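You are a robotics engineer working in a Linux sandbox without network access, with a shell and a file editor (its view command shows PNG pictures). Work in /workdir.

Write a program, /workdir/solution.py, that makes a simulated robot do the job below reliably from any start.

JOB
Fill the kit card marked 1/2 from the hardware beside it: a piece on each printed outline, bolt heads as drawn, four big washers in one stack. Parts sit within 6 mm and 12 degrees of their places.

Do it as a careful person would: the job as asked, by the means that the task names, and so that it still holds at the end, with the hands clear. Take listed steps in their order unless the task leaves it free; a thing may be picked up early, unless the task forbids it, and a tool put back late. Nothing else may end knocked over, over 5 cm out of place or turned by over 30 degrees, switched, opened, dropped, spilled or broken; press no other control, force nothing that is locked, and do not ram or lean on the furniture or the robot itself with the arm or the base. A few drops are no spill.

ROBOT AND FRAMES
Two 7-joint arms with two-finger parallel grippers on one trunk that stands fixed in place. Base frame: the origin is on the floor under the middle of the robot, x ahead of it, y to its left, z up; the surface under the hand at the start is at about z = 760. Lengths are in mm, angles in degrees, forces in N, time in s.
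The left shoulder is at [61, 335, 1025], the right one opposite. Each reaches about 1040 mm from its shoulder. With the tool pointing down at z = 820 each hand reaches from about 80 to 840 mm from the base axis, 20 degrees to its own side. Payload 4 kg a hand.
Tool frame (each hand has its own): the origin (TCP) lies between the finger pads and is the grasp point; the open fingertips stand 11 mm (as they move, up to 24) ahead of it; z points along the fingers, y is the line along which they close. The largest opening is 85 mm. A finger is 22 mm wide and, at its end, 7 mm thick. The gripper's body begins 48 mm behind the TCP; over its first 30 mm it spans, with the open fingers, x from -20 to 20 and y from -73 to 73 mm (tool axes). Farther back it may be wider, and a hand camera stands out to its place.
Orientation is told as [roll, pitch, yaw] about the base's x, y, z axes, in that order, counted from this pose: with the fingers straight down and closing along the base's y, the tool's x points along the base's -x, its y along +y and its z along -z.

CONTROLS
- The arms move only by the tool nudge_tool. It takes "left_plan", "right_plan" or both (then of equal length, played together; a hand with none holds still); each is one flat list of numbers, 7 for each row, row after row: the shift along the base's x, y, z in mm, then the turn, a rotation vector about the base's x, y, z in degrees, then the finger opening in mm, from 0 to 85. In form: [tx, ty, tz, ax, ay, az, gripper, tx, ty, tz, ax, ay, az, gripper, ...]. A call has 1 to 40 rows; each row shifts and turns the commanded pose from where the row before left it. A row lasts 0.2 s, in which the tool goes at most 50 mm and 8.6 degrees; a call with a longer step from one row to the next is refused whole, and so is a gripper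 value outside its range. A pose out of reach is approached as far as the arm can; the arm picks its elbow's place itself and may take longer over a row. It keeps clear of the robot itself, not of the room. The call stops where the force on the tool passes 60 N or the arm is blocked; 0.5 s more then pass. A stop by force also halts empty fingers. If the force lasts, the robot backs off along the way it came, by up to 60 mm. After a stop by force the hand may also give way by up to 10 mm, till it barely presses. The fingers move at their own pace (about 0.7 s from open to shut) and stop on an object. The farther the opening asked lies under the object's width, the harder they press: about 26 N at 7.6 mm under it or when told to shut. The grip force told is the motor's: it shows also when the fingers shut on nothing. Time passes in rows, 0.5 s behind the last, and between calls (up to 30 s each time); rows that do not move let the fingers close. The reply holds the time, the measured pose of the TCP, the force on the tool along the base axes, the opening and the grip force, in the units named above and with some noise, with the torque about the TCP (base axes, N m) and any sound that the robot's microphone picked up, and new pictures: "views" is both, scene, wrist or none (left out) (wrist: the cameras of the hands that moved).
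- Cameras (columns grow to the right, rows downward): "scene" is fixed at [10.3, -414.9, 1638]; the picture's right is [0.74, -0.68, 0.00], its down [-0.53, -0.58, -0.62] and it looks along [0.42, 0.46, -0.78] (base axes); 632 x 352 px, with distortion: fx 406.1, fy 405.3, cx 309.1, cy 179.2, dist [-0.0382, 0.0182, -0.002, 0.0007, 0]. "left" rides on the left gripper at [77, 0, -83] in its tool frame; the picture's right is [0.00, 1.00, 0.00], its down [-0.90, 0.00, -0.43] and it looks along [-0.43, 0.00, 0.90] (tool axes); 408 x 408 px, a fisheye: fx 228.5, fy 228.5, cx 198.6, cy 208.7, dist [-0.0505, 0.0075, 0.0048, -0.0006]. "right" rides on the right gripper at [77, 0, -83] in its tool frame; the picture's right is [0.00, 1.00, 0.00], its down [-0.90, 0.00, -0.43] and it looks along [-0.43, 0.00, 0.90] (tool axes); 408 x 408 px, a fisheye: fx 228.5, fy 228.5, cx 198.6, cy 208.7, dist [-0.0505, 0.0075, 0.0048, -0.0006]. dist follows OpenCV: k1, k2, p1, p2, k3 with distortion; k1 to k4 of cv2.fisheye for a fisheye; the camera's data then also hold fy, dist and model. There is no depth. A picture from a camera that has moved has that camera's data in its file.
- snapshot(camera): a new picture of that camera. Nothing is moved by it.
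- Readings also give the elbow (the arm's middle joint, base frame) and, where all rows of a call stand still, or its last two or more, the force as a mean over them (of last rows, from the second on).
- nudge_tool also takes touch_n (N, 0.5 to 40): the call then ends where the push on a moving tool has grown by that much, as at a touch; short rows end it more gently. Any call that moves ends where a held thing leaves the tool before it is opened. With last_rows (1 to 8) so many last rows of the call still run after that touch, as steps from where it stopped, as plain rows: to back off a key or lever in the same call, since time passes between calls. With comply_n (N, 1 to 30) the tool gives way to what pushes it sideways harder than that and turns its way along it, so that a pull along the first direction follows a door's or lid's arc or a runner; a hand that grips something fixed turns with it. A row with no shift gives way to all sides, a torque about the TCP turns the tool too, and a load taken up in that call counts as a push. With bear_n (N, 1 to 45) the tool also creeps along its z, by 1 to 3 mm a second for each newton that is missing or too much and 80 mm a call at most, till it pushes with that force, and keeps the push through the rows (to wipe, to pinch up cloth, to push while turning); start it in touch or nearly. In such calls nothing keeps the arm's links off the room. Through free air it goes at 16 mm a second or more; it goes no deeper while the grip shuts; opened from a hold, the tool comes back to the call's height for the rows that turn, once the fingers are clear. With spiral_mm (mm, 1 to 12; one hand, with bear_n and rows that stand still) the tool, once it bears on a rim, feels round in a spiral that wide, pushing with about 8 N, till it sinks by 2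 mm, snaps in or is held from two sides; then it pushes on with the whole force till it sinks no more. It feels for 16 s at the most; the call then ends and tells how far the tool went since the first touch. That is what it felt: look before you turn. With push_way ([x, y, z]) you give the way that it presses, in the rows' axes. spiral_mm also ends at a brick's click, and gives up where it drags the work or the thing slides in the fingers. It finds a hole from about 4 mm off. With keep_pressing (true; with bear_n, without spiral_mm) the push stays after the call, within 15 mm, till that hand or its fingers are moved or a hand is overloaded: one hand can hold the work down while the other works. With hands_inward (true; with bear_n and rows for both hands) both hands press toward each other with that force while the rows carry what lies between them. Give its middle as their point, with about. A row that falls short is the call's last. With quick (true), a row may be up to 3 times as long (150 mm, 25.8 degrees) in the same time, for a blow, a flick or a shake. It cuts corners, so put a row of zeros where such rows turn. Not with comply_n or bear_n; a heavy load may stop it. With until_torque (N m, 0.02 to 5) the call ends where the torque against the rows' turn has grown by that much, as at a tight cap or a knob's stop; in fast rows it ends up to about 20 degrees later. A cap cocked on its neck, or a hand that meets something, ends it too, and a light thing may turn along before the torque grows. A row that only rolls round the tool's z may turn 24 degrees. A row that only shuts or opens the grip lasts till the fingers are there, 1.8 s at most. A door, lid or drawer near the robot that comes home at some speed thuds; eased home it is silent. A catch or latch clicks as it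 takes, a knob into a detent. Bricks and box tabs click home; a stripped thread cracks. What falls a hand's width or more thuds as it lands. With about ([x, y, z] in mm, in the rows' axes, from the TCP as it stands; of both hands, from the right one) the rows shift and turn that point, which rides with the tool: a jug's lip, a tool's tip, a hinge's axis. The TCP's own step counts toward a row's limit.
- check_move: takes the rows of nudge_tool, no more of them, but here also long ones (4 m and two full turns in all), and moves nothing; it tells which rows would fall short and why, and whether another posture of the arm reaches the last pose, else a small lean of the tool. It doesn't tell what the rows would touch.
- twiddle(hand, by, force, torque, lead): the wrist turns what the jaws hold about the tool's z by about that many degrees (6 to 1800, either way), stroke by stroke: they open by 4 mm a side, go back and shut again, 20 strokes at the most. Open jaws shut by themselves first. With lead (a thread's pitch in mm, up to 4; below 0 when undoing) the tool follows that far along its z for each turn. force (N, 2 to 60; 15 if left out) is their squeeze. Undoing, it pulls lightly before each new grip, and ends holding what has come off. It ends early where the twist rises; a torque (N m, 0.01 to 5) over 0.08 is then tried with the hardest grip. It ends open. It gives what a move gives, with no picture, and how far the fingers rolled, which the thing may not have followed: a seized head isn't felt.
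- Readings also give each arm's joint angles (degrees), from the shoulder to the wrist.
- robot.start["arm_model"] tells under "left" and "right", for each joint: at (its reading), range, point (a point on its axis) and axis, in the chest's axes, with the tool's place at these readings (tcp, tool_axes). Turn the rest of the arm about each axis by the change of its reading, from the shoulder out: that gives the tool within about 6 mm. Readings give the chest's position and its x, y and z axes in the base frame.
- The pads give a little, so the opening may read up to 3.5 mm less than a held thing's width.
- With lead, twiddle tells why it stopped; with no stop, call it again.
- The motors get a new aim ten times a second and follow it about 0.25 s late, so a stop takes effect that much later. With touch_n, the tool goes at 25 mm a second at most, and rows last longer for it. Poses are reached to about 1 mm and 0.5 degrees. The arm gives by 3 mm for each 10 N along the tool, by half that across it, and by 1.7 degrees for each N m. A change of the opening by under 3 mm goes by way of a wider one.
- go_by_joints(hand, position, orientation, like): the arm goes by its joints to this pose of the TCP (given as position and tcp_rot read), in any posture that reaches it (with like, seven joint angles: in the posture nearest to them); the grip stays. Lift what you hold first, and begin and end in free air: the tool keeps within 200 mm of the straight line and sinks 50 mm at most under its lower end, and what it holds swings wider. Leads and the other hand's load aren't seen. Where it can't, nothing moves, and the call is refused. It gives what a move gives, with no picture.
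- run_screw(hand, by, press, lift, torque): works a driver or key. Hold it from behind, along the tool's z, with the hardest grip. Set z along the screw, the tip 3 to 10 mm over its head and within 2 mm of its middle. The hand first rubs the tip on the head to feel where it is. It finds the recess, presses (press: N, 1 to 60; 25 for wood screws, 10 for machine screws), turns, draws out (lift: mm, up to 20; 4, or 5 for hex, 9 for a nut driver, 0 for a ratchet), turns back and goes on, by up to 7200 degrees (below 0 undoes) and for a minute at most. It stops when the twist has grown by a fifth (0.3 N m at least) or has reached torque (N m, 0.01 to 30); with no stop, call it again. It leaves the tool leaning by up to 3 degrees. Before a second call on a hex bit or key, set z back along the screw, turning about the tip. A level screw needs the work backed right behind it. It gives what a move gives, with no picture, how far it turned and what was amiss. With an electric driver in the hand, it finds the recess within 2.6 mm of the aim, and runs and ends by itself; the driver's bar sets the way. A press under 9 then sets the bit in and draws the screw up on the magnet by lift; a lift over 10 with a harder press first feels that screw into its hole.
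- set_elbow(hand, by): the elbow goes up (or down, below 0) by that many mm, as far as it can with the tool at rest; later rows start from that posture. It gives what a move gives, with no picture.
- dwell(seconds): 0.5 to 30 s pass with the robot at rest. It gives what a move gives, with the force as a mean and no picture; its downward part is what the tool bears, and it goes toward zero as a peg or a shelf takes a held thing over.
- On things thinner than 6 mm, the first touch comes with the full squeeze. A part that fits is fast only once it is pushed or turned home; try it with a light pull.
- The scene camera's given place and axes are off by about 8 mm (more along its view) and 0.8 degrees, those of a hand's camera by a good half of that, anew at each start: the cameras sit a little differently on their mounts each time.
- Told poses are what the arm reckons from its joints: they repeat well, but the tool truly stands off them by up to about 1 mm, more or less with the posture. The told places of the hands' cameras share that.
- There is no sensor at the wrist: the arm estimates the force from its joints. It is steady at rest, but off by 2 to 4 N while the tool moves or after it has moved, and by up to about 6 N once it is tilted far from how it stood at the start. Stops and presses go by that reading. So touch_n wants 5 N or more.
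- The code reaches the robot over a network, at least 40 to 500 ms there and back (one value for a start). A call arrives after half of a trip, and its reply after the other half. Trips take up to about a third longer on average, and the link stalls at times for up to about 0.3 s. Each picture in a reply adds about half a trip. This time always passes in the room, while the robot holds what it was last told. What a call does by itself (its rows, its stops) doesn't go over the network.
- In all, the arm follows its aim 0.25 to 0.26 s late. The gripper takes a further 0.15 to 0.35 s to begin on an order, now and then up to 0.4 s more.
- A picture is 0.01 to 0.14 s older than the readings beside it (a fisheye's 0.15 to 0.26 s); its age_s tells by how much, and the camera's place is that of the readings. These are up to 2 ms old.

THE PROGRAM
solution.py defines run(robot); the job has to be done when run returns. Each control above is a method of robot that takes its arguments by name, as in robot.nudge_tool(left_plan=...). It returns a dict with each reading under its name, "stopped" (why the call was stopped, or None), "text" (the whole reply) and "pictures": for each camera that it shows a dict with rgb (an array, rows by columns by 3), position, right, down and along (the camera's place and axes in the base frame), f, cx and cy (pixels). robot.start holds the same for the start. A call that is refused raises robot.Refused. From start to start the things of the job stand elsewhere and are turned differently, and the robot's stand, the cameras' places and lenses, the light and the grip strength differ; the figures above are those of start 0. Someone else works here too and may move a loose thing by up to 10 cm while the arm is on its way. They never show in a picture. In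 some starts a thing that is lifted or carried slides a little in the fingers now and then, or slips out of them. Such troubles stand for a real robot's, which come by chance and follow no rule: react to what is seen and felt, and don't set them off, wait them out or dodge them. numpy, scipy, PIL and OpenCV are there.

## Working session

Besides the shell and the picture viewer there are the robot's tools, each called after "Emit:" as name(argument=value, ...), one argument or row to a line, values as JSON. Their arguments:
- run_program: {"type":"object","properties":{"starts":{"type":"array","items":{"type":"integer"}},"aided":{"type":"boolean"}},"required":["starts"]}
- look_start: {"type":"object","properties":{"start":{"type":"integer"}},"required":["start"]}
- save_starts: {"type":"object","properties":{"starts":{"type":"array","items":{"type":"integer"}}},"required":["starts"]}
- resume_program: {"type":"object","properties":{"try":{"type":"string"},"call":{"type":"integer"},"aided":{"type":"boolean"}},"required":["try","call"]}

Start 0 reads:
time_s: 0.0
left_position: [443.5, 121.0, 1043.0]
left_tcp_rot: [0.0, 0.0, 0.1]
left_contact_force: [0.0, 0.0, 0.0]
left_moment: [0.0, 0.0, 0.0]
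left_gripper_width: 85.1
left_gripper_force: 0.1
left_joint angles: [7.3, 21.0, -30.6, 84.3, 10.8, 77.6, 141.4]
left_elbow: [207.0, 318.1, 1419.0]
right_position: [454.2, -298.7, 1058.7]
right_tcp_rot: [0.0, 0.0, 0.0]
right_contact_force: [0.0, 0.0, 0.0]
right_moment: [0.0, 0.0, 0.0]
right_gripper_width: 85.1
right_gripper_force: 0.1
right_joint angles: [-45.1, 31.9, -81.1, 88.9, 31.6, 86.2, 143.3]
right_elbow: [206.0, -491.2, 1385.1]
chest position: [0.0, -0.0, 1024.8]
chest axes: [[1.0, 0.0004, 0.0], [-0.0004, 1.0, 0.0], [0.0, 0.0, 1.0]]
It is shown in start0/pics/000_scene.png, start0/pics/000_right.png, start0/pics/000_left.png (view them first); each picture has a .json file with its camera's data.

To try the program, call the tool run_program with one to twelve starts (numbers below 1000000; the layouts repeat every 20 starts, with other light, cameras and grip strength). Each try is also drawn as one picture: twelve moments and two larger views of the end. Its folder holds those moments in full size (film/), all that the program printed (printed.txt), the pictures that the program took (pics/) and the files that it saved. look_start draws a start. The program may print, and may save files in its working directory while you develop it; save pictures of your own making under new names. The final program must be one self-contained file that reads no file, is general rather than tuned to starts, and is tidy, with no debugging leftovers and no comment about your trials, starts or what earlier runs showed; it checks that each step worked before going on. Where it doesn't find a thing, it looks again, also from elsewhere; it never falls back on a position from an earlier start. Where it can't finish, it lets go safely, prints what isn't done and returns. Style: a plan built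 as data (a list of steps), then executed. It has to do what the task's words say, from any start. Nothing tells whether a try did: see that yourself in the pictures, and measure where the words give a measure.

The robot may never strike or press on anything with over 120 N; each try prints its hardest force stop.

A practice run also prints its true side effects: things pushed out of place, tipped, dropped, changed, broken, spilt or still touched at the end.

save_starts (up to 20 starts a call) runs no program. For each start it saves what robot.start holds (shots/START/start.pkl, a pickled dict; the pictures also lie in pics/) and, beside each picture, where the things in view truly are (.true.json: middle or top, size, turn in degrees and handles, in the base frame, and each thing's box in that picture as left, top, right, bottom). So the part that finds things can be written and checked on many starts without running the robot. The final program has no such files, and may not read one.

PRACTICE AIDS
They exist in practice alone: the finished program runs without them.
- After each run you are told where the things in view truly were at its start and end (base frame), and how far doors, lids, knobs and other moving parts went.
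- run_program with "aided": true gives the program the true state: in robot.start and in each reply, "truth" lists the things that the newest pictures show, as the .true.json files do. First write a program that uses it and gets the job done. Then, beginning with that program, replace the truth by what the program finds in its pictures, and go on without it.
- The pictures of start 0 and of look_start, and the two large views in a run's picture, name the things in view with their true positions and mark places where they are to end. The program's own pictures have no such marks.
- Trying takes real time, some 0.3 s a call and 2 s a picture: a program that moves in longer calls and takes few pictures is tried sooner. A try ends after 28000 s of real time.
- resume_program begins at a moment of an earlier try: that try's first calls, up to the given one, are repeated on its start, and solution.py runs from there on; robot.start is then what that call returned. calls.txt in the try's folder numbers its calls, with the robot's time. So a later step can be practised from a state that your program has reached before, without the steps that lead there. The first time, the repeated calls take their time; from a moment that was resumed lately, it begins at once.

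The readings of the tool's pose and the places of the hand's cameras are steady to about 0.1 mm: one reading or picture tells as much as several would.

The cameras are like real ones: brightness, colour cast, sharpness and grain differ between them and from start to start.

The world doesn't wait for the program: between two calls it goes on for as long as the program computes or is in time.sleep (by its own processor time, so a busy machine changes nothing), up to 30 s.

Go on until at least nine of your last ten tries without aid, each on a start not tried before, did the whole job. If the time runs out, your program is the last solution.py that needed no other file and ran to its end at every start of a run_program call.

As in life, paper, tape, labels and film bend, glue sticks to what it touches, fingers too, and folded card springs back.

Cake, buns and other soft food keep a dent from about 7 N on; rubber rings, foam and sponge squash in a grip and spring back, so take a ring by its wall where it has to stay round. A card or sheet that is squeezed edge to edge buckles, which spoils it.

```bash
cd /workdir; ls -laR . | head -50; for f in start0/pics/*.json; do echo $f; cat $f; echo; done; nproc; free -g; python3 -c "import cv2,scipy,numpy;print(cv2.__version__,scipy.__version__,numpy.__version__)"
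```

```text
.:
total 16
drwxr-xr-x  4 agent agent 4096 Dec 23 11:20 .
drwxr-xr-x 22 root  root  4096 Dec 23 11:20 ..
drwxr-xr-x  2 agent agent 4096 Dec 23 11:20 pics
drwxr-xr-x  3 agent agent 4096 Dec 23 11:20 start0

./pics:
total 8
drwxr-xr-x 2 agent agent 4096 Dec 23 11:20 .
drwxr-xr-x 4 agent agent 4096 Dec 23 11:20 ..

./start0:
total 12
drwxr-xr-x 3 agent agent 4096 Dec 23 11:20 .
drwxr-xr-x 4 agent agent 4096 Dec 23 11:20 ..
drwxr-xr-x 2 agent agent 4096 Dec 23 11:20 pics

./start0/pics:
total 848
drwxr-xr-x 2 agent agent   4096 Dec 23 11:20 .
drwxr-xr-x 3 agent agent   4096 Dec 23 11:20 ..
-rw-r--r-- 1 agent agent    270 Jan  1  1970 000_left.json
-rw-r--r-- 1 agent agent 259790 Jan  1  1970 000_left.png
-rw-r--r-- 1 agent agent    271 Jan  1  1970 000_right.json
-rw-r--r-- 1 agent agent 255616 Jan  1  1970 000_right.png
-rw-r--r-- 1 agent agent    274 Jan  1  1970 000_scene.json
-rw-r--r-- 1 agent agent 324580 Jan  1  1970 000_scene.png
start0/pics/000_left.json
{"position": [367.3, 121.5, 1126.0], "right": [-0.0003, 1.0, 0.0005], "down": [0.9028, 0.0001, 0.4301], "along": [0.4301, 0.0006, -0.9028], "f": 228.5, "cx": 198.6, "cy": 208.7, "fy": 228.5, "dist": [-0.0505, 0.0075, 0.0048, -0.0006], "model": "fisheye", "age_s": 0.165}
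start0/pics/000_right.json
{"position": [377.0, -298.4, 1140.4], "right": [0.0005, 1.0, 0.0011], "down": [0.9025, -0.0009, 0.4308], "along": [0.4308, 0.0008, -0.9025], "f": 228.5, "cx": 198.6, "cy": 208.7, "fy": 228.5, "dist": [-0.0505, 0.0075, 0.0048, -0.0006], "model": "fisheye", "age_s": 0.178}
start0/pics/000_scene.json
{"position": [10.3, -414.9, 1638.0], "right": [0.7365, -0.6764, 0.0], "down": [-0.5289, -0.5758, -0.6234], "along": [0.4217, 0.4592, -0.7819], "f": 406.1, "cx": 309.1, "cy": 179.2, "fy": 405.3, "dist": [-0.0382, 0.0182, -0.002, 0.0007, 0], "model": "radial", "age_s": 0.123}
2
               total        used        free      shared  buff/cache   available
Mem:               3           0           3           0           0           3
Swap:              0           0           0
4.12.0 1.16.1 2.3.5
```

View /workdir/start0/pics/000_scene.png

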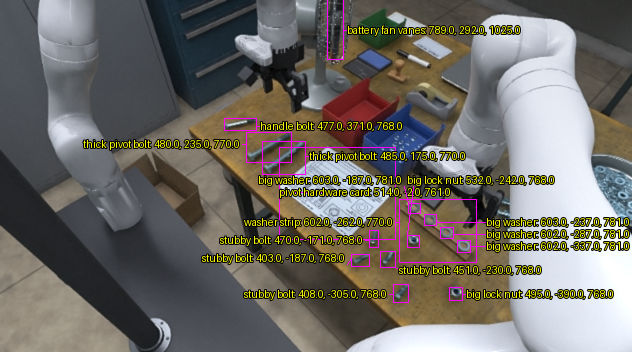

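View /workdir/start0/pics/000_right.png

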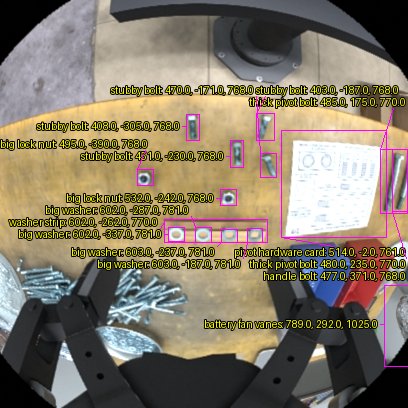

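View /workdir/start0/pics/000_left.png

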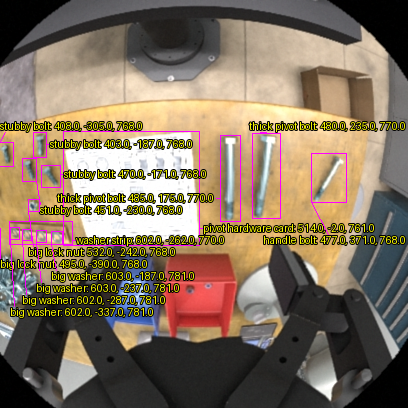

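Emit:
save_starts(
  starts=[0,1,2,3,4,5,6,7,8,9,10,11,12,13,14,15,16,17,18,19],
)

```text
shots/0: start.pkl, pics/000_scene.true.json, pics/000_right.true.json, pics/000_left.true.json
shots/1: start.pkl, pics/000_scene.true.json, pics/000_right.true.json, pics/000_left.true.json
shots/2: start.pkl, pics/000_scene.true.json, pics/000_right.true.json, pics/000_left.true.json
shots/3: start.pkl, pics/000_scene.true.json, pics/000_right.true.json, pics/000_left.true.json
shots/4: start.pkl, pics/000_scene.true.json, pics/000_right.true.json, pics/000_left.true.json
shots/5: start.pkl, pics/000_scene.true.json, pics/000_right.true.json, pics/000_left.true.json
shots/6: start.pkl, pics/000_scene.true.json, pics/000_right.true.json, pics/000_left.true.json
shots/7: start.pkl, pics/000_scene.true.json, pics/000_right.true.json, pics/000_left.true.json
shots/8: start.pkl, pics/000_scene.true.json, pics/000_right.true.json, pics/000_left.true.json
shots/9: start.pkl, pics/000_scene.true.json, pics/000_right.true.json, pics/000_left.true.json
shots/10: start.pkl, pics/000_scene.true.json, pics/000_right.true.json, pics/000_left.true.json
shots/11: start.pkl, pics/000_scene.true.json, pics/000_right.true.json, pics/000_left.true.json
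shots/12: start.pkl, pics/000_scene.true.json, pics/000_right.true.json, pics/000_left.true.json
shots/13: start.pkl, pics/000_scene.true.json, pics/000_right.true.json, pics/000_left.true.json
shots/14: start.pkl, pics/000_scene.true.json, pics/000_right.true.json, pics/000_left.true.json
shots/15: start.pkl, pics/000_scene.true.json, pics/000_right.true.json, pics/000_left.true.json
shots/16: start.pkl, pics/000_scene.true.json, pics/000_right.true.json, pics/000_left.true.json
shots/17: start.pkl, pics/000_scene.true.json, pics/000_right.true.json, pics/000_left.true.json
shots/18: start.pkl, pics/000_scene.true.json, pics/000_right.true.json, pics/000_left.true.json
shots/19: start.pkl, pics/000_scene.true.json, pics/000_right.true.json, pics/000_left.true.json
```

Emit:
look_start(
  start=1,
)

```text
time_s: 0.0
left_position: [540.8, -51.4, 1079.0]
left_tcp_rot: [0.0, 0.0, 0.1]
left_contact_force: [0.0, 0.0, 0.0]
left_moment: [0.0, 0.0, 0.0]
left_gripper_width: 85.1
left_gripper_force: 0.0
left_joint angles: [34.8, 48.2, -15.1, 27.7, 11.6, 104.9, 138.0]
left_elbow: [320.0, 156.0, 1307.0]
right_position: [476.7, -448.0, 1091.6]
right_tcp_rot: [-0.1, 0.0, 0.0]
right_contact_force: [0.0, 0.0, 0.0]
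right_moment: [0.0, 0.0, 0.0]
right_gripper_width: 85.1
right_gripper_force: 0.0
right_joint angles: [28.2, 26.4, 71.2, 80.0, -24.9, 90.8, -139.3]
right_elbow: [234.0, -247.8, 1399.0]
chest position: [-0.1, 0.1, 1024.8]
chest axes: [[1.0, 0.0004, 0.0], [-0.0004, 1.0, 0.0], [0.0, 0.0, 1.0]]
pictures: runs/002_start1/pics/000_scene.png, runs/002_start1/pics/000_right.png, runs/002_start1/pics/000_left.png
```

```bash
cd /workdir; ls -R shots/0; cat shots/0/pics/000_scene.true.json; echo; python3 -c "
import pickle
d=pickle.load(open('shots/0/start.pkl','rb'))
for k,v in d.items():
    if k=='pictures':
        for c,p in v.items(): print(c,{a:(b if a!='rgb' else b.shape) for a,b in p.items()})
    else: print(k,repr(v))
"
```

```text
shots/0:
pics
start.pkl

shots/0/pics:
000_left.json
000_left.png
000_left.true.json
000_right.json
000_right.png
000_right.true.json
000_scene.json
000_scene.png
000_scene.true.json
{"time_s": 0.0, "things": [{"name": "pivot hardware card", "centre": [514.0, -2.0, 761.0], "size": [238.0, 200.0, 3.0], "yaw": -86.0, "tilt": 0, "foot_top_z": [760.0, 763.0], "box": [279, 147, 395, 239]}, {"name": "thick pivot bolt", "centre": [485.0, 175.0, 770.0], "size": [150.0, 28.0, 24.0], "yaw": 3.0, "tilt": 2, "foot_top_z": [756.0, 784.0], "box": [262, 141, 305, 174]}, {"name": "thick pivot bolt", "centre": [480.0, 235.0, 770.0], "size": [150.0, 28.0, 24.0], "yaw": -2.0, "tilt": 2, "foot_top_z": [756.0, 784.0], "box": [246, 132, 291, 162]}, {"name": "handle bolt", "centre": [477.0, 371.0, 768.0], "size": [98.0, 21.0, 18.0], "yaw": -24.0, "tilt": 2, "foot_top_z": [757.0, 778.0], "box": [224, 118, 256, 130]}, {"name": "stubby bolt", "centre": [403.0, -187.0, 768.0], "size": [43.0, 21.0, 18.0], "yaw": -11.0, "tilt": 6, "foot_top_z": [756.0, 779.0], "box": [351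, 254, 369, 266]}, {"name": "stubby bolt", "centre": [451.0, -230.0, 768.0], "size": [43.0, 21.0, 18.0], "yaw": 8.0, "tilt": 6, "foot_top_z": [756.0, 779.0], "box": [380, 251, 395, 267]}, {"name": "stubby bolt", "centre": [408.0, -305.0, 768.0], "size": [43.0, 21.0, 18.0], "yaw": 4.0, "tilt": 6, "foot_top_z": [756.0, 779.0], "box": [393, 284, 408, 302]}, {"name": "stubby bolt", "centre": [470.0, -171.0, 768.0], "size": [43.0, 21.0, 18.0], "yaw": 28.0, "tilt": 6, "foot_top_z": [756.0, 779.0], "box": [369, 230, 378, 247]}, {"name": "big lock nut", "centre": [532.0, -242.0, 768.0], "size": [28.0, 24.0, 16.0], "yaw": 164.0, "tilt": 0, "foot_top_z": [760.0, 776.0], "box": [407, 235, 419, 247]}, {"name": "big lock nut", "centre": [495.0, -390.0, 768.0], "size": [28.0, 24.0, 16.0], "yaw": 37.0, "tilt": 0, "foot_top_z": [760.0, 776.0], "box": [449, 287, 462, 300]}, {"name": "big washer", "centre": [603.0, -187.0, 781.0], "size": [31.0, 31.0, 3.0], "yaw": -91.0, "tilt": 0, "foot_top_z": [780.0, 783.0], "box": [408, 203, 420, 213]}, {"name": "big washer", "centre": [603.0, -237.0, 781.0], "size": [31.0, 31.0, 3.0], "yaw": -91.0, "tilt": 0, "foot_top_z": [780.0, 783.0], "box": [424, 214, 436, 225]}, {"name": "big washer", "centre": [602.0, -287.0, 781.0], "size": [31.0, 31.0, 3.0], "yaw": -91.0, "tilt": 0, "foot_top_z": [780.0, 783.0], "box": [440, 227, 453, 238]}, {"name": "big washer", "centre": [602.0, -337.0, 781.0], "size": [31.0, 31.0, 3.0], "yaw": -91.0, "tilt": 0, "foot_top_z": [780.0, 783.0], "box": [457, 240, 470, 252]}, {"name": "washer strip", "centre": [602.0, -262.0, 770.0], "size": [200.0, 44.0, 20.0], "yaw": -91.0, "tilt": 0, "foot_top_z": [760.0, 780.0], "box": [399, 199, 476, 262]}, {"name": "battery fan vanes", "centre": [789.0, 292.0, 1025.0], "moves": "turns",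 "axis": [-0.64, 0.77, 0.0], "pivot": [771.0, 313.0, 1025.0], "now": 0.0, "shut_open": [0.0, 180.0], "box": [327, -4, 343, 59]}]}
stopped None
text 'time_s: 0.0\nleft_position: [443.5, 121.0, 1043.0]\nleft_tcp_rot: [0.0, 0.0, 0.1]\nleft_contact_force: [0.0, 0.0, 0.0]\nleft_moment: [0.0, 0.0, 0.0]\nleft_gripper_width: 85.1\nleft_gripper_force: 0.1\nleft_joint angles: [7.3, 21.0, -30.6, 84.3, 10.8, 77.6, 141.4]\nleft_elbow: [207.0, 318.1, 1419.0]\nright_position: [454.2, -298.7, 1058.7]\nright_tcp_rot: [0.0, 0.0, 0.0]\nright_contact_force: [0.0, 0.0, 0.0]\nright_moment: [0.0, 0.0, 0.0]\nright_gripper_width: 85.1\nright_gripper_force: 0.1\nright_joint angles: [-45.1, 31.9, -81.1, 88.9, 31.6, 86.2, 143.3]\nright_elbow: [206.0, -491.2, 1385.1]\nchest position: [0.0, -0.0, 1024.8]\nchest axes: [[1.0, 0.0004, 0.0], [-0.0004, 1.0, 0.0], [0.0, 0.0, 1.0]]'
time_s 0.0
left_position [443.5, 121.0, 1043.0]
left_tcp_rot [0.0, 0.0, 0.1]
left_contact_force [0.0, 0.0, 0.0]
left_moment [0.0, 0.0, 0.0]
left_gripper_width 85.1
left_gripper_force 0.1
left_joint angles [7.3, 21.0, -30.6, 84.3, 10.8, 77.6, 141.4]
left_elbow [207.0, 318.1, 1419.0]
right_position [454.2, -298.7, 1058.7]
right_tcp_rot [0.0, 0.0, 0.0]
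right_contact_force [0.0, 0.0, 0.0]
right_moment [0.0, 0.0, 0.0]
right_gripper_width 85.1
right_gripper_force 0.1
right_joint angles [-45.1, 31.9, -81.1, 88.9, 31.6, 86.2, 143.3]
right_elbow [206.0, -491.2, 1385.1]
chest position [0.0, -0.0, 1024.8]
chest axes [[1.0, 0.0004, 0.0], [-0.0004, 1.0, 0.0], [0.0, 0.0, 1.0]]
scene {'position': array([  10.3, -414.9, 1638. ]), 'right': array([ 0.7365, -0.6764,  0.    ]), 'down': array([-0.5289, -0.5758, -0.6234]), 'along': array([ 0.4217,  0.4592, -0.7819]), 'f': 406.1, 'cx': 309.1, 'cy': 179.2, 'fy': 405.3, 'dist': array([-0.0382,  0.0182, -0.002 ,  0.0007,  0.    ]), 'model': 'radial', 'age_s': 0.123, 'rgb': (352, 632, 3)}
right {'position': array([ 377. , -298.4, 1140.4]), 'right': array([5.0e-04, 1.0e+00, 1.1e-03]), 'down': array([ 9.025e-01, -9.000e-04,  4.308e-01]), 'along': array([ 4.308e-01,  8.000e-04, -9.025e-01]), 'f': 228.5, 'cx': 198.6, 'cy': 208.7, 'fy': 228.5, 'dist': array([-0.0505,  0.0075,  0.0048, -0.0006]), 'model': 'fisheye', 'age_s': 0.178, 'rgb': (408, 408, 3)}
left {'position': array([ 367.3,  121.5, 1126. ]), 'right': array([-3.e-04,  1.e+00,  5.e-04]), 'down': array([9.028e-01, 1.000e-04, 4.301e-01]), 'along': array([ 4.301e-01,  6.000e-04, -9.028e-01]), 'f': 228.5, 'cx': 198.6, 'cy': 208.7, 'fy': 228.5, 'dist': array([-0.0505,  0.0075,  0.0048, -0.0006]), 'model': 'fisheye', 'age_s': 0.165, 'rgb': (408, 408, 3)}
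arm_model {'left': {'at': [7.3, 21.01, -30.6, 84.33, 10.75, 77.61, 141.43], 'range': [[-175.0, 175.0], [-126.0, 126.0], [-175.0, 175.0], [2.0, 145.0], [-175.0, 175.0], [-117.0, 117.0], [-175.0, 175.0]], 'point': [[60.0, 330.0, -128.4], [60.7, 335.3, 0.0], [136.3, 332.1, 196.4], [207.5, 317.4, 393.9], [363.0, 185.5, 350.3], [443.8, 120.9, 327.6], [443.6, 120.8, 160.1]], 'axis': [[0.0, 0.0, -1.0], [0.127, 0.9919, 0.0], [0.3557, -0.0456, 0.9335], [0.5807, 0.7934, -0.1826], [0.7639, -0.6086, -0.2148], [0.6231, 0.7822, -0.0004], [-0.0004, -0.0001, -1.0]], 'slides': [False, False, False, False, False, False, False], 'tcp': [443.5, 120.7, 18.1], 'tool_axes': [[-1.0, -0.0005, 0.0004], [-0.0005, 1.0, -0.0001], [-0.0004, -0.0001, -1.0]]}, 'right': {'at': [-45.09, 31.92, -81.08, 88.86, 31.58, 86.23, 143.26], 'range': [[-175.0, 175.0], [-126.0, 126.0], [-175.0, 175.0], [2.0, 145.0], [-175.0, 175.0], [-117.0, 117.0], [-175.0, 175.0]], 'point': [[60.0, -330.0, -128.4], [56.2, -333.8, 0.0], [130.2, -417.1, 178.6], [205.7, -491.3, 360.5], [369.3, -362.5, 350.3], [453.9, -299.1, 343.4], [453.9, -299.0, 175.9]], 'axis': [[0.0, 0.0, 1.0], [0.7082, 0.706, 0.0], [-0.3732, 0.3744, -0.8488], [-0.4823, 0.7033, 0.5223], [-0.7998, -0.5967, 0.065], [-0.598, 0.8015, -0.0003], [-0.0008, -0.0002, 1.0]], 'slides': [False, False, False, False, False, False, False], 'tcp': [454.0, -298.9, 33.9], 'tool_axes': [[-1.0, 0.0002, -0.0008], [0.0002, 1.0, 0.0002], [0.0008, 0.0002, -1.0]]}}
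```

View /workdir/runs/002_start1/pics/000_scene.png

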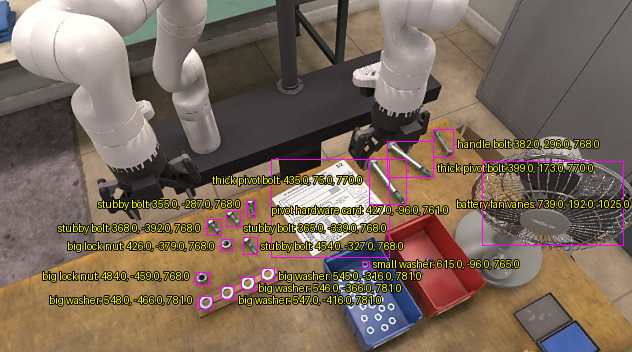

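```bash
cd /workdir; cat > survey.py <<'E'
import json,pickle,numpy as np
for s in range(20):
    d=pickle.load(open(f'shots/{s}/start.pkl','rb'))
    th={}
    for c in ['scene','left','right']:
        for t in json.load(open(f'shots/{s}/pics/000_{c}.true.json'))['things']:
            th[(t['name'],tuple(t.get('centre',t.get('top',[]))))]=t
    print('==',s,d['left_position'],d['right_position'],d['left_tcp_rot'],d['right_tcp_rot'],'scene',d['pictures']['scene']['position'],d['pictures']['scene']['rgb'].shape,d['pictures']['left']['rgb'].shape,d['pictures']['left']['f'],d['chest position'])
    by={}
    for (n,c),t in th.items():
        by.setdefault(n,[]).append(f"{c[0]:.0f},{c[1]:.0f},{c[2]:.0f}@{t.get('yaw')}")
        by.setdefault(n+'#',set()).add(tuple(t.get('size',[])))
    for n in by:
        if n[-1]!='#': print('  ',n,[tuple(int(v) for v in x) for x in by[n+'#']],' '.join(by[n]))
E
python3 survey.py
```

```text
== 0 [443.5, 121.0, 1043.0] [454.2, -298.7, 1058.7] [0.0, 0.0, 0.1] [0.0, 0.0, 0.0] scene [  10.3 -414.9 1638. ] (352, 632, 3) (408, 408, 3) 228.5 [0.0, -0.0, 1024.8]
   pivot hardware card [(238, 200, 3)] 514,-2,761@-86.0
   thick pivot bolt [(150, 28, 24)] 485,175,770@3.0 480,235,770@-2.0
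   handle bolt [(98, 21, 18)] 477,371,768@-24.0
   stubby bolt [(43, 21, 18)] 403,-187,768@-11.0 451,-230,768@8.0 408,-305,768@4.0 470,-171,768@28.0
   big lock nut [(28, 24, 16)] 532,-242,768@164.0 495,-390,768@37.0
   big washer [(31, 31, 3)] 603,-187,781@-91.0 603,-237,781@-91.0 602,-287,781@-91.0 602,-337,781@-91.0
   washer strip [(200, 44, 20)] 602,-262,770@-91.0
   battery fan vanes [()] 789,292,1025@None
== 1 [540.8, -51.4, 1079.0] [476.7, -448.0, 1091.6] [0.0, 0.0, 0.1] [-0.1, 0.0, 0.0] scene [ 894.5 -363.3 1654.9] (352, 632, 3) (408, 408, 3) 228.5 [-0.1, 0.1, 1024.8]
   pivot hardware card [(238, 200, 3)] 427,-96,761@98.0
   thick pivot bolt [(150, 28, 24)] 435,75,770@3.0 399,173,770@19.0
   handle bolt [(98, 21, 18)] 382,296,768@171.0
   stubby bolt [(43, 21, 18)] 355,-287,768@-11.0 365,-339,768@17.0 368,-392,768@16.0 454,-327,768@13.0
   big lock nut [(28, 24, 16)] 484,-459,768@-91.0 426,-379,768@19.0
   big washer [(31, 31, 3)] 545,-316,781@-89.0 546,-366,781@-89.0 547,-416,781@-89.0 548,-466,781@-89.0
   battery fan vanes [()] 739,192,1025@None
   small washer [(16, 16, 2)] 615,-96,765@145.0
== 2 [375.9, 16.0, 1017.3] [501.1, -592.0, 1043.9] [0.0, 0.0, 0.0] [0.0, 0.0, 0.0] scene [ 889.6 -444.7 1650.9] (352, 632, 3) (408, 408, 3) 228.5 [-0.2, -0.2, 1024.9]
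   pivot hardware card [(238, 200, 3)] 387,-52,761@-94.0
   thick pivot bolt [(150, 28, 24)] 385,125,770@3.0 380,185,770@-2.0
   handle bolt [(98, 21, 18)] 386,326,768@170.0
   stubby bolt [(43, 21, 18)] 300,-235,768@-14.0 298,-289,768@28.0 307,-369,768@-13.0 402,-271,768@44.0
   big lock nut [(28, 24, 16)] 403,-339,768@73.0 322,-415,768@-160.0
   big washer [(31, 31, 3)] 471,-234,781@-89.0 472,-284,781@-89.0 473,-334,781@-89.0 474,-384,781@-89.0
   thin long bolt [(166, 18, 16)] 693,-521,815@109.0 651,-540,780@-42.0
== 3 [374.8, 29.8, 1024.7] [546.3, -420.6, 1009.4] [0.0, 0.0, 0.1] [0.0, 0.0, 0.0] scene [1010.9 -113.3 1563.3] (352, 632, 3) (408, 408, 3) 228.5 [0.1, 0.0, 1024.7]
   pivot hardware card [(238, 200, 3)] 508,-18,761@-92.0
   thick pivot bolt [(150, 28, 24)] 481,176,770@-19.0 497,252,770@-179.0
   handle bolt [(98, 21, 18)] 523,306,768@6.0
   stubby bolt [(43, 21, 18)] 412,-185,768@-6.0 428,-235,768@6.0 502,-332,768@-17.0 493,-185,768@51.0
   big lock nut [(28, 24, 16)] 528,-245,768@-50.0 380,-339,768@-87.0
   big washer [(31, 31, 3)] 585,-222,781@-87.0 588,-272,781@-87.0 590,-322,781@-87.0 592,-371,781@-87.0
   washer strip [(200, 44, 20)] 589,-297,770@-87.0
   thin long bolt [(166, 18, 16)] 751,-490,780@-42.0
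== 4 [376.0, -12.1, 1084.8] [439.3, -531.6, 1079.9] [0.0, 0.1, 0.0] [0.0, 0.0, 0.1] scene [ 747.  -327.1 1708.8] (352, 632, 3) (408, 408, 3) 228.5 [-0.1, 0.1, 1024.8]
   pivot hardware card [(238, 200, 3)] 339,-113,761@-91.0
   thick pivot bolt [(150, 28, 24)] 335,75,770@3.0 330,135,770@-2.0
   handle bolt [(98, 21, 18)] 341,235,768@160.0
   stubby bolt [(43, 21, 18)] 253,-272,768@-20.0 275,-338,768@5.0 283,-408,768@-3.0 329,-276,768@20.0
   big lock nut [(28, 24, 16)] 355,-347,768@153.0 245,-470,768@38.0
   big washer [(31, 31, 3)] 453,-312,781@-87.0 455,-362,781@-87.0 458,-412,781@-87.0 460,-462,781@-87.0
   battery fan vanes [()] 639,192,1025@None
   thin long bolt [(166, 18, 16)] 643,-571,815@109.0
== 5 [510.3, 186.1, 1012.6] [451.7, -302.1, 1035.2] [0.0, 0.0, 0.0] [0.0, 0.0, 0.0] scene [ 826.2 -300.3 1670.1] (352, 632, 3) (408, 408, 3) 228.5 [-0.3, -0.1, 1024.8]
   pivot hardware card [(238, 200, 3)] 561,22,761@-93.0
   thick pivot bolt [(150, 28, 24)] 535,225,770@3.0 530,285,770@-2.0
   handle bolt [(98, 21, 18)] 511,397,768@123.0
   stubby bolt [(43, 21, 18)] 450,-136,768@-2.0 456,-191,768@5.0 461,-282,768@9.0 536,-165,768@21.0
   big lock nut [(28, 24, 16)] 569,-227,768@132.0 494,-348,768@-25.0
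   big washer [(31, 31, 3)] 635,-158,781@-83.0 641,-208,781@-83.0 647,-257,781@-83.0 652,-307,781@-83.0
   washer strip [(200, 44, 20)] 644,-232,770@-83.0
   reject bin [(130, 200, 90)] 790,175,805@90.0
== 6 [495.9, 223.3, 1022.8] [419.6, -187.7, 1082.4] [0.0, -0.1, 0.1] [0.1, -0.1, 0.1] scene [1121.8 -571.2 1558.2] (352, 632, 3) (408, 408, 3) 228.5 [-0.3, -0.1, 1024.9]
   pivot hardware card [(238, 200, 3)] 352,105,761@-85.0
   thick pivot bolt [(150, 28, 24)] 335,275,770@3.0 330,335,770@-2.0
   handle bolt [(98, 21, 18)] 323,504,768@168.0
   stubby bolt [(43, 21, 18)] 281,-83,768@-8.0 316,-137,768@17.0 346,-246,768@-34.0 362,-68,768@29.0
   big lock nut [(28, 24, 16)] 426,-290,768@-26.0 207,-152,768@147.0
   big washer [(31, 31, 3)] 465,-74,781@-101.0 456,-123,781@-101.0 447,-172,781@-101.0 437,-221,781@-101.0
   battery fan vanes [()] 638,392,1025@None
   reject bin [(130, 200, 90)] 590,225,805@90.0
== 7 [447.6, 104.3, 1046.4] [483.6, -248.1, 1047.2] [0.0, 0.0, 0.0] [0.0, -0.1, 0.0] scene [ -63.3 -316.9 1661.9] (352, 632, 3) (408, 408, 3) 228.5 [-0.2, 0.1, 1024.7]
   pivot hardware card [(238, 200, 3)] 444,37,761@-100.0
   thick pivot bolt [(150, 28, 24)] 435,225,770@3.0 430,285,770@-2.0
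   handle bolt [(98, 21, 18)] 453,400,768@-112.0
   stubby bolt [(43, 21, 18)] 367,-135,768@-11.0 452,-234,768@-2.0 354,-196,768@-27.0 470,-167,768@21.0
   big lock nut [(28, 24, 16)] 492,-337,768@-67.0 435,-281,768@61.0
   big washer [(31, 31, 3)] 556,-160,781@-90.0 555,-210,781@-90.0 555,-260,781@-90.0 555,-310,781@-90.0
   washer strip [(200, 44, 20)] 555,-235,770@-90.0
   reject bin [(130, 200, 90)] 690,175,805@90.0
== 8 [446.9, 108.4, 1032.4] [467.0, -389.0, 1014.1] [0.0, 0.0, 0.0] [0.0, -0.1, 0.0] scene [ 921.2 -162.7 1586.7] (352, 632, 3) (408, 408, 3) 228.5 [0.1, 0.0, 1024.7]
   pivot hardware card [(238, 200, 3)] 340,9,761@-94.0
   thick pivot bolt [(150, 28, 24)] 335,175,770@3.0 330,235,770@-2.0
   handle bolt [(98, 21, 18)] 301,347,768@40.0
   stubby bolt [(43, 21, 18)] 284,-175,768@11.0 242,-242,768@14.0 379,-336,768@25.0 357,-200,768@0.0
   big lock nut [(28, 24, 16)] 433,-424,768@-148.0 367,-259,768@-62.0
   big washer [(31, 31, 3)] 454,-192,781@-93.0 452,-242,781@-93.0 450,-292,781@-93.0 448,-342,781@-93.0
   battery fan vanes [()] 639,292,1025@None
   washer strip [(200, 44, 20)] 451,-267,770@-93.0
== 9 [451.8, 84.2, 1054.6] [429.8, -397.7, 1013.4] [0.0, 0.0, -0.1] [-0.1, 0.0, 0.1] scene [ 957.6 -323.  1506.3] (352, 632, 3) (408, 408, 3) 228.5 [0.0, 0.0, 1024.7]
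   pivot hardware card [(238, 200, 3)] 336,-5,761@-88.0
   thick pivot bolt [(150, 28, 24)] 341,167,770@3.0 330,235,770@-2.0
   handle bolt [(98, 21, 18)] 365,340,768@100.0
   stubby bolt [(43, 21, 18)] 269,-170,768@1.0 345,-240,768@-17.0 248,-268,768@8.0 357,-187,768@8.0
   big lock nut [(28, 24, 16)] 261,-363,768@-178.0 468,-436,768@-103.0
   big washer [(31, 31, 3)] 458,-217,781@-96.0 452,-267,781@-96.0 447,-317,781@-96.0 441,-366,781@-96.0
   washer strip [(200, 44, 20)] 450,-292,770@-96.0
   battery fan vanes [()] 639,292,1025@None
== 10 [455.1, 64.8, 1074.2] [461.6, -286.3, 1033.9] [-0.1, 0.0, 0.0] [0.0, 0.0, 0.1] scene [ 855.7 -514.2 1553.7] (352, 632, 3) (408, 408, 3) 228.5 [-0.0, 0.1, 1024.7]
   pivot hardware card [(238, 200, 3)] 506,4,761@-96.0
   thick pivot bolt [(150, 28, 24)] 485,175,770@3.0 544,293,770@-89.0
   handle bolt [(98, 21, 18)] 443,229,768@175.0
   stubby bolt [(43, 21, 18)] 432,-173,768@-4.0 416,-243,768@3.0 479,-311,768@24.0 498,-197,768@1.0
   big lock nut [(28, 24, 16)] 499,-436,768@-34.0 498,-259,768@-125.0
   big washer [(31, 31, 3)] 599,-202,781@-85.0 603,-251,781@-85.0 607,-301,781@-85.0 612,-351,781@-85.0
   washer strip [(200, 44, 20)] 605,-276,770@-85.0
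   reject bin [(130, 200, 90)] 740,125,805@90.0
== 11 [447.8, 104.2, 1084.0] [455.5, -295.7, 1093.7] [0.0, -0.1, 0.0] [0.0, -0.1, 0.0] scene [ 851.8 -272.5 1634.1] (352, 632, 3) (408, 408, 3) 228.5 [-0.1, -0.1, 1024.7]
   pivot hardware card [(238, 200, 3)] 456,38,761@-84.0
   thick pivot bolt [(150, 28, 24)] 435,225,770@3.0 430,285,770@-2.0
   handle bolt [(98, 21, 18)] 457,368,768@80.0
   stubby bolt [(43, 21, 18)] 362,-133,768@-16.0 393,-183,768@14.0 374,-235,768@-15.0 452,-125,768@20.0
   big lock nut [(28, 24, 16)] 497,-377,768@155.0 443,-296,768@110.0
   big washer [(31, 31, 3)] 539,-154,781@-83.0 545,-203,781@-83.0 551,-253,781@-83.0 557,-302,781@-83.0
   washer strip [(200, 44, 20)] 548,-228,770@-83.0
   small washer [(16, 16, 2)] 615,54,765@145.0
== 12 [480.1, 254.7, 1077.0] [441.8, -130.0, 1059.5] [0.0, 0.0, 0.1] [0.0, -0.2, 0.0] scene [ 942.1   29.2 1519.5] (352, 632, 3) (408, 408, 3) 228.5 [-0.0, -0.1, 1024.8]
   pivot hardware card [(238, 200, 3)] 354,84,761@-94.0
   thick pivot bolt [(150, 28, 24)] 335,275,770@3.0 330,335,770@-2.0
   handle bolt [(98, 21, 18)] 346,438,768@24.0
   stubby bolt [(43, 21, 18)] 242,-74,768@-8.0 279,-122,768@23.0 319,-185,768@-25.0 347,-80,768@46.0
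   big lock nut [(28, 24, 16)] 403,-270,768@18.0 389,-142,768@15.0
   big washer [(31, 31, 3)] 459,-110,781@-87.0 462,-160,781@-87.0 464,-210,781@-87.0 467,-260,781@-87.0
   battery fan vanes [()] 638,392,1025@None
   washer strip [(200, 44, 20)] 463,-185,770@-87.0
== 13 [517.3, 165.4, 1003.1] [409.7, -209.6, 1100.6] [0.3, -0.2, -0.1] [-0.1, 0.0, 0.0] scene [ 723.2 -274.5 1654.3] (352, 632, 3) (408, 408, 3) 228.5 [0.1, 0.2, 1024.8]
   pivot hardware card [(238, 200, 3)] 397,53,761@-83.0
   thick pivot bolt [(150, 28, 24)] 385,225,770@3.0 380,285,770@-2.0
   handle bolt [(98, 21, 18)] 339,374,768@109.0
   stubby bolt [(43, 21, 18)] 320,-126,768@-8.0 365,-196,768@11.0 323,-279,768@-3.0 396,-138,768@32.0
   big lock nut [(28, 24, 16)] 411,-343,768@117.0 332,-354,768@50.0
   big washer [(31, 31, 3)] 473,-127,781@-88.0 475,-177,781@-88.0 476,-227,781@-88.0 477,-277,781@-88.0
   reject bin [(130, 200, 90)] 640,175,805@90.0
   battery fan vanes [()] 688,342,1025@None
== 14 [374.3, 29.0, 1041.0] [469.8, -428.5, 1027.5] [-0.2, -0.2, -0.2] [0.0, 0.0, 0.0] scene [ 805.5  269.7 1670.5] (352, 632, 3) (408, 408, 3) 228.5 [-0.0, -0.0, 1024.7]
   pivot hardware card [(238, 200, 3)] 443,-45,761@-98.0
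   thick pivot bolt [(150, 28, 24)] 435,125,770@3.0 502,249,770@96.0
   handle bolt [(98, 21, 18)] 392,280,768@-162.0
   stubby bolt [(43, 21, 18)] 370,-228,768@-3.0 367,-293,768@9.0 449,-298,768@-21.0 458,-225,768@29.0
   big lock nut [(28, 24, 16)] 406,-443,768@-111.0 411,-387,768@-68.0
   big washer [(31, 31, 3)] 564,-233,781@-99.0 556,-283,781@-99.0 548,-332,781@-99.0 540,-381,781@-99.0
   washer strip [(200, 44, 20)] 552,-307,770@-99.0
   thin long bolt [(166, 18, 16)] 701,-540,780@-42.0
== 15 [543.6, 1.1, 1063.7] [400.7, -437.6, 1059.2] [0.0, 0.0, 0.1] [-0.1, 0.1, 0.1] scene [ 448.2 1026.5 1588.3] (352, 632, 3) (408, 408, 3) 228.5 [0.1, 0.1, 1024.9]
   pivot hardware card [(238, 200, 3)] 445,-90,761@-86.0
   thick pivot bolt [(150, 28, 24)] 444,70,770@21.0 430,135,770@-2.0
   handle bolt [(98, 21, 18)] 454,242,768@144.0
   stubby bolt [(43, 21, 18)] 381,-286,768@4.0 414,-346,768@-6.0 383,-395,768@-2.0 454,-268,768@22.0
   big lock nut [(28, 24, 16)] 459,-435,768@-129.0 325,-359,768@115.0
   big washer [(31, 31, 3)] 542,-275,781@-85.0 546,-325,781@-85.0 550,-375,781@-85.0 554,-425,781@-85.0
   battery fan vanes [()] 739,192,1025@None
   reject bin [(130, 200, 90)] 690,25,805@90.0
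== 16 [375.5, 24.3, 1040.0] [526.9, -511.8, 1001.4] [0.0, 0.0, 0.0] [0.0, 0.0, 0.1] scene [ 967.7 -306.2 1609.3] (352, 632, 3) (408, 408, 3) 228.5 [-0.1, 0.1, 1024.8]
   pivot hardware card [(238, 200, 3)] 452,-63,761@-90.0
   thick pivot bolt [(150, 28, 24)] 406,120,770@-5.0 430,185,770@-2.0
   handle bolt [(98, 21, 18)] 473,345,768@-31.0
   stubby bolt [(43, 21, 18)] 342,-222,768@-11.0 349,-276,768@17.0 458,-298,768@-30.0 415,-222,768@17.0
   big lock nut [(28, 24, 16)] 415,-445,768@59.0 385,-381,768@-164.0
   big washer [(31, 31, 3)] 542,-273,781@-94.0 538,-323,781@-94.0 534,-373,781@-94.0 530,-423,781@-94.0
   thin long bolt [(166, 18, 16)] 701,-540,780@-42.0
   washer strip [(200, 44, 20)] 536,-348,770@-94.0
== 17 [376.4, 21.0, 1002.9] [365.8, -474.7, 1075.4] [-0.1, -0.1, 0.2] [-0.1, 0.0, 0.1] scene [ 840.7 -563.4 1461.8] (352, 632, 3) (408, 408, 3) 228.5 [-0.1, 0.1, 1024.8]
   pivot hardware card [(238, 200, 3)] 403,-95,761@-93.0
   thick pivot bolt [(150, 28, 24)] 385,75,770@3.0 351,180,770@149.0
   handle bolt [(98, 21, 18)] 396,284,768@-152.0
   stubby bolt [(43, 21, 18)] 326,-283,768@-10.0 335,-328,768@-8.0 421,-403,768@-19.0 419,-280,768@17.0
   big lock nut [(28, 24, 16)] 441,-340,768@169.0 343,-462,768@127.0
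   big washer [(31, 31, 3)] 499,-278,781@-91.0 498,-328,781@-91.0 497,-378,781@-91.0 496,-428,781@-91.0
   small washer [(16, 16, 2)] 565,-96,765@145.0
   reject bin [(130, 200, 90)] 640,25,805@90.0
== 18 [376.1, -8.2, 1099.2] [471.2, -413.6, 1039.3] [0.0, 0.0, 0.0] [0.0, 0.0, 0.1] scene [ 916.1 -311.4 1543.7] (352, 632, 3) (408, 408, 3) 228.5 [0.0, -0.2, 1024.6]
   pivot hardware card [(238, 200, 3)] 398,-49,761@-82.0
   thick pivot bolt [(150, 28, 24)] 366,107,770@15.0 380,185,770@-2.0
   handle bolt [(98, 21, 18)] 435,292,768@97.0
   stubby bolt [(43, 21, 18)] 309,-231,768@-22.0 359,-281,768@-6.0 325,-365,768@19.0 388,-222,768@-4.0
   big lock nut [(28, 24, 16)] 362,-468,768@-12.0 304,-306,768@-15.0
   big washer [(31, 31, 3)] 495,-225,781@-90.0 495,-275,781@-90.0 495,-325,781@-90.0 495,-375,781@-90.0
   washer strip [(200, 44, 20)] 495,-300,770@-90.0
   thin long bolt [(166, 18, 16)] 693,-521,815@109.0
== 19 [442.8, 123.9, 1095.4] [476.1, -262.7, 1062.1] [0.0, 0.0, 0.1] [0.0, -0.1, 0.0] scene [1042.9  -85.9 1560.2] (352, 632, 3) (408, 408, 3) 228.5 [-0.1, -0.1, 1024.7]
   pivot hardware card [(238, 200, 3)] 473,-13,761@-90.0
   thick pivot bolt [(150, 28, 24)] 430,162,770@-166.0 480,235,770@-2.0
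   handle bolt [(98, 21, 18)] 421,360,768@-119.0
   stubby bolt [(43, 21, 18)] 407,-170,768@0.0 498,-278,768@35.0 427,-249,768@5.0 496,-204,768@6.0
   big lock nut [(28, 24, 16)] 434,-372,768@-160.0 420,-323,768@-32.0
   big washer [(31, 31, 3)] 580,-211,781@-92.0 578,-261,781@-92.0 575,-311,781@-92.0 573,-361,781@-92.0
   washer strip [(200, 44, 20)] 577,-286,770@-92.0
   battery fan vanes [()] 789,292,1025@None
```

```bash
cd /workdir; mkdir -p v; python3 -c "
import cv2,numpy as np
ims=[cv2.imread(f'shots/{s}/pics/000_scene.png') for s in range(20)]
ims=[cv2.resize(i,(632,352)) for i in ims]
cv2.imwrite('v/sc0.png',np.vstack([np.hstack(ims[i:i+3]) for i in range(0,12,3)]))
ims.append(ims[0]*0)
cv2.imwrite('v/sc1.png',np.vstack([np.hstack(ims[i:i+3]) for i in range(12,21,3)]))
"
```

```text
(no output)
```

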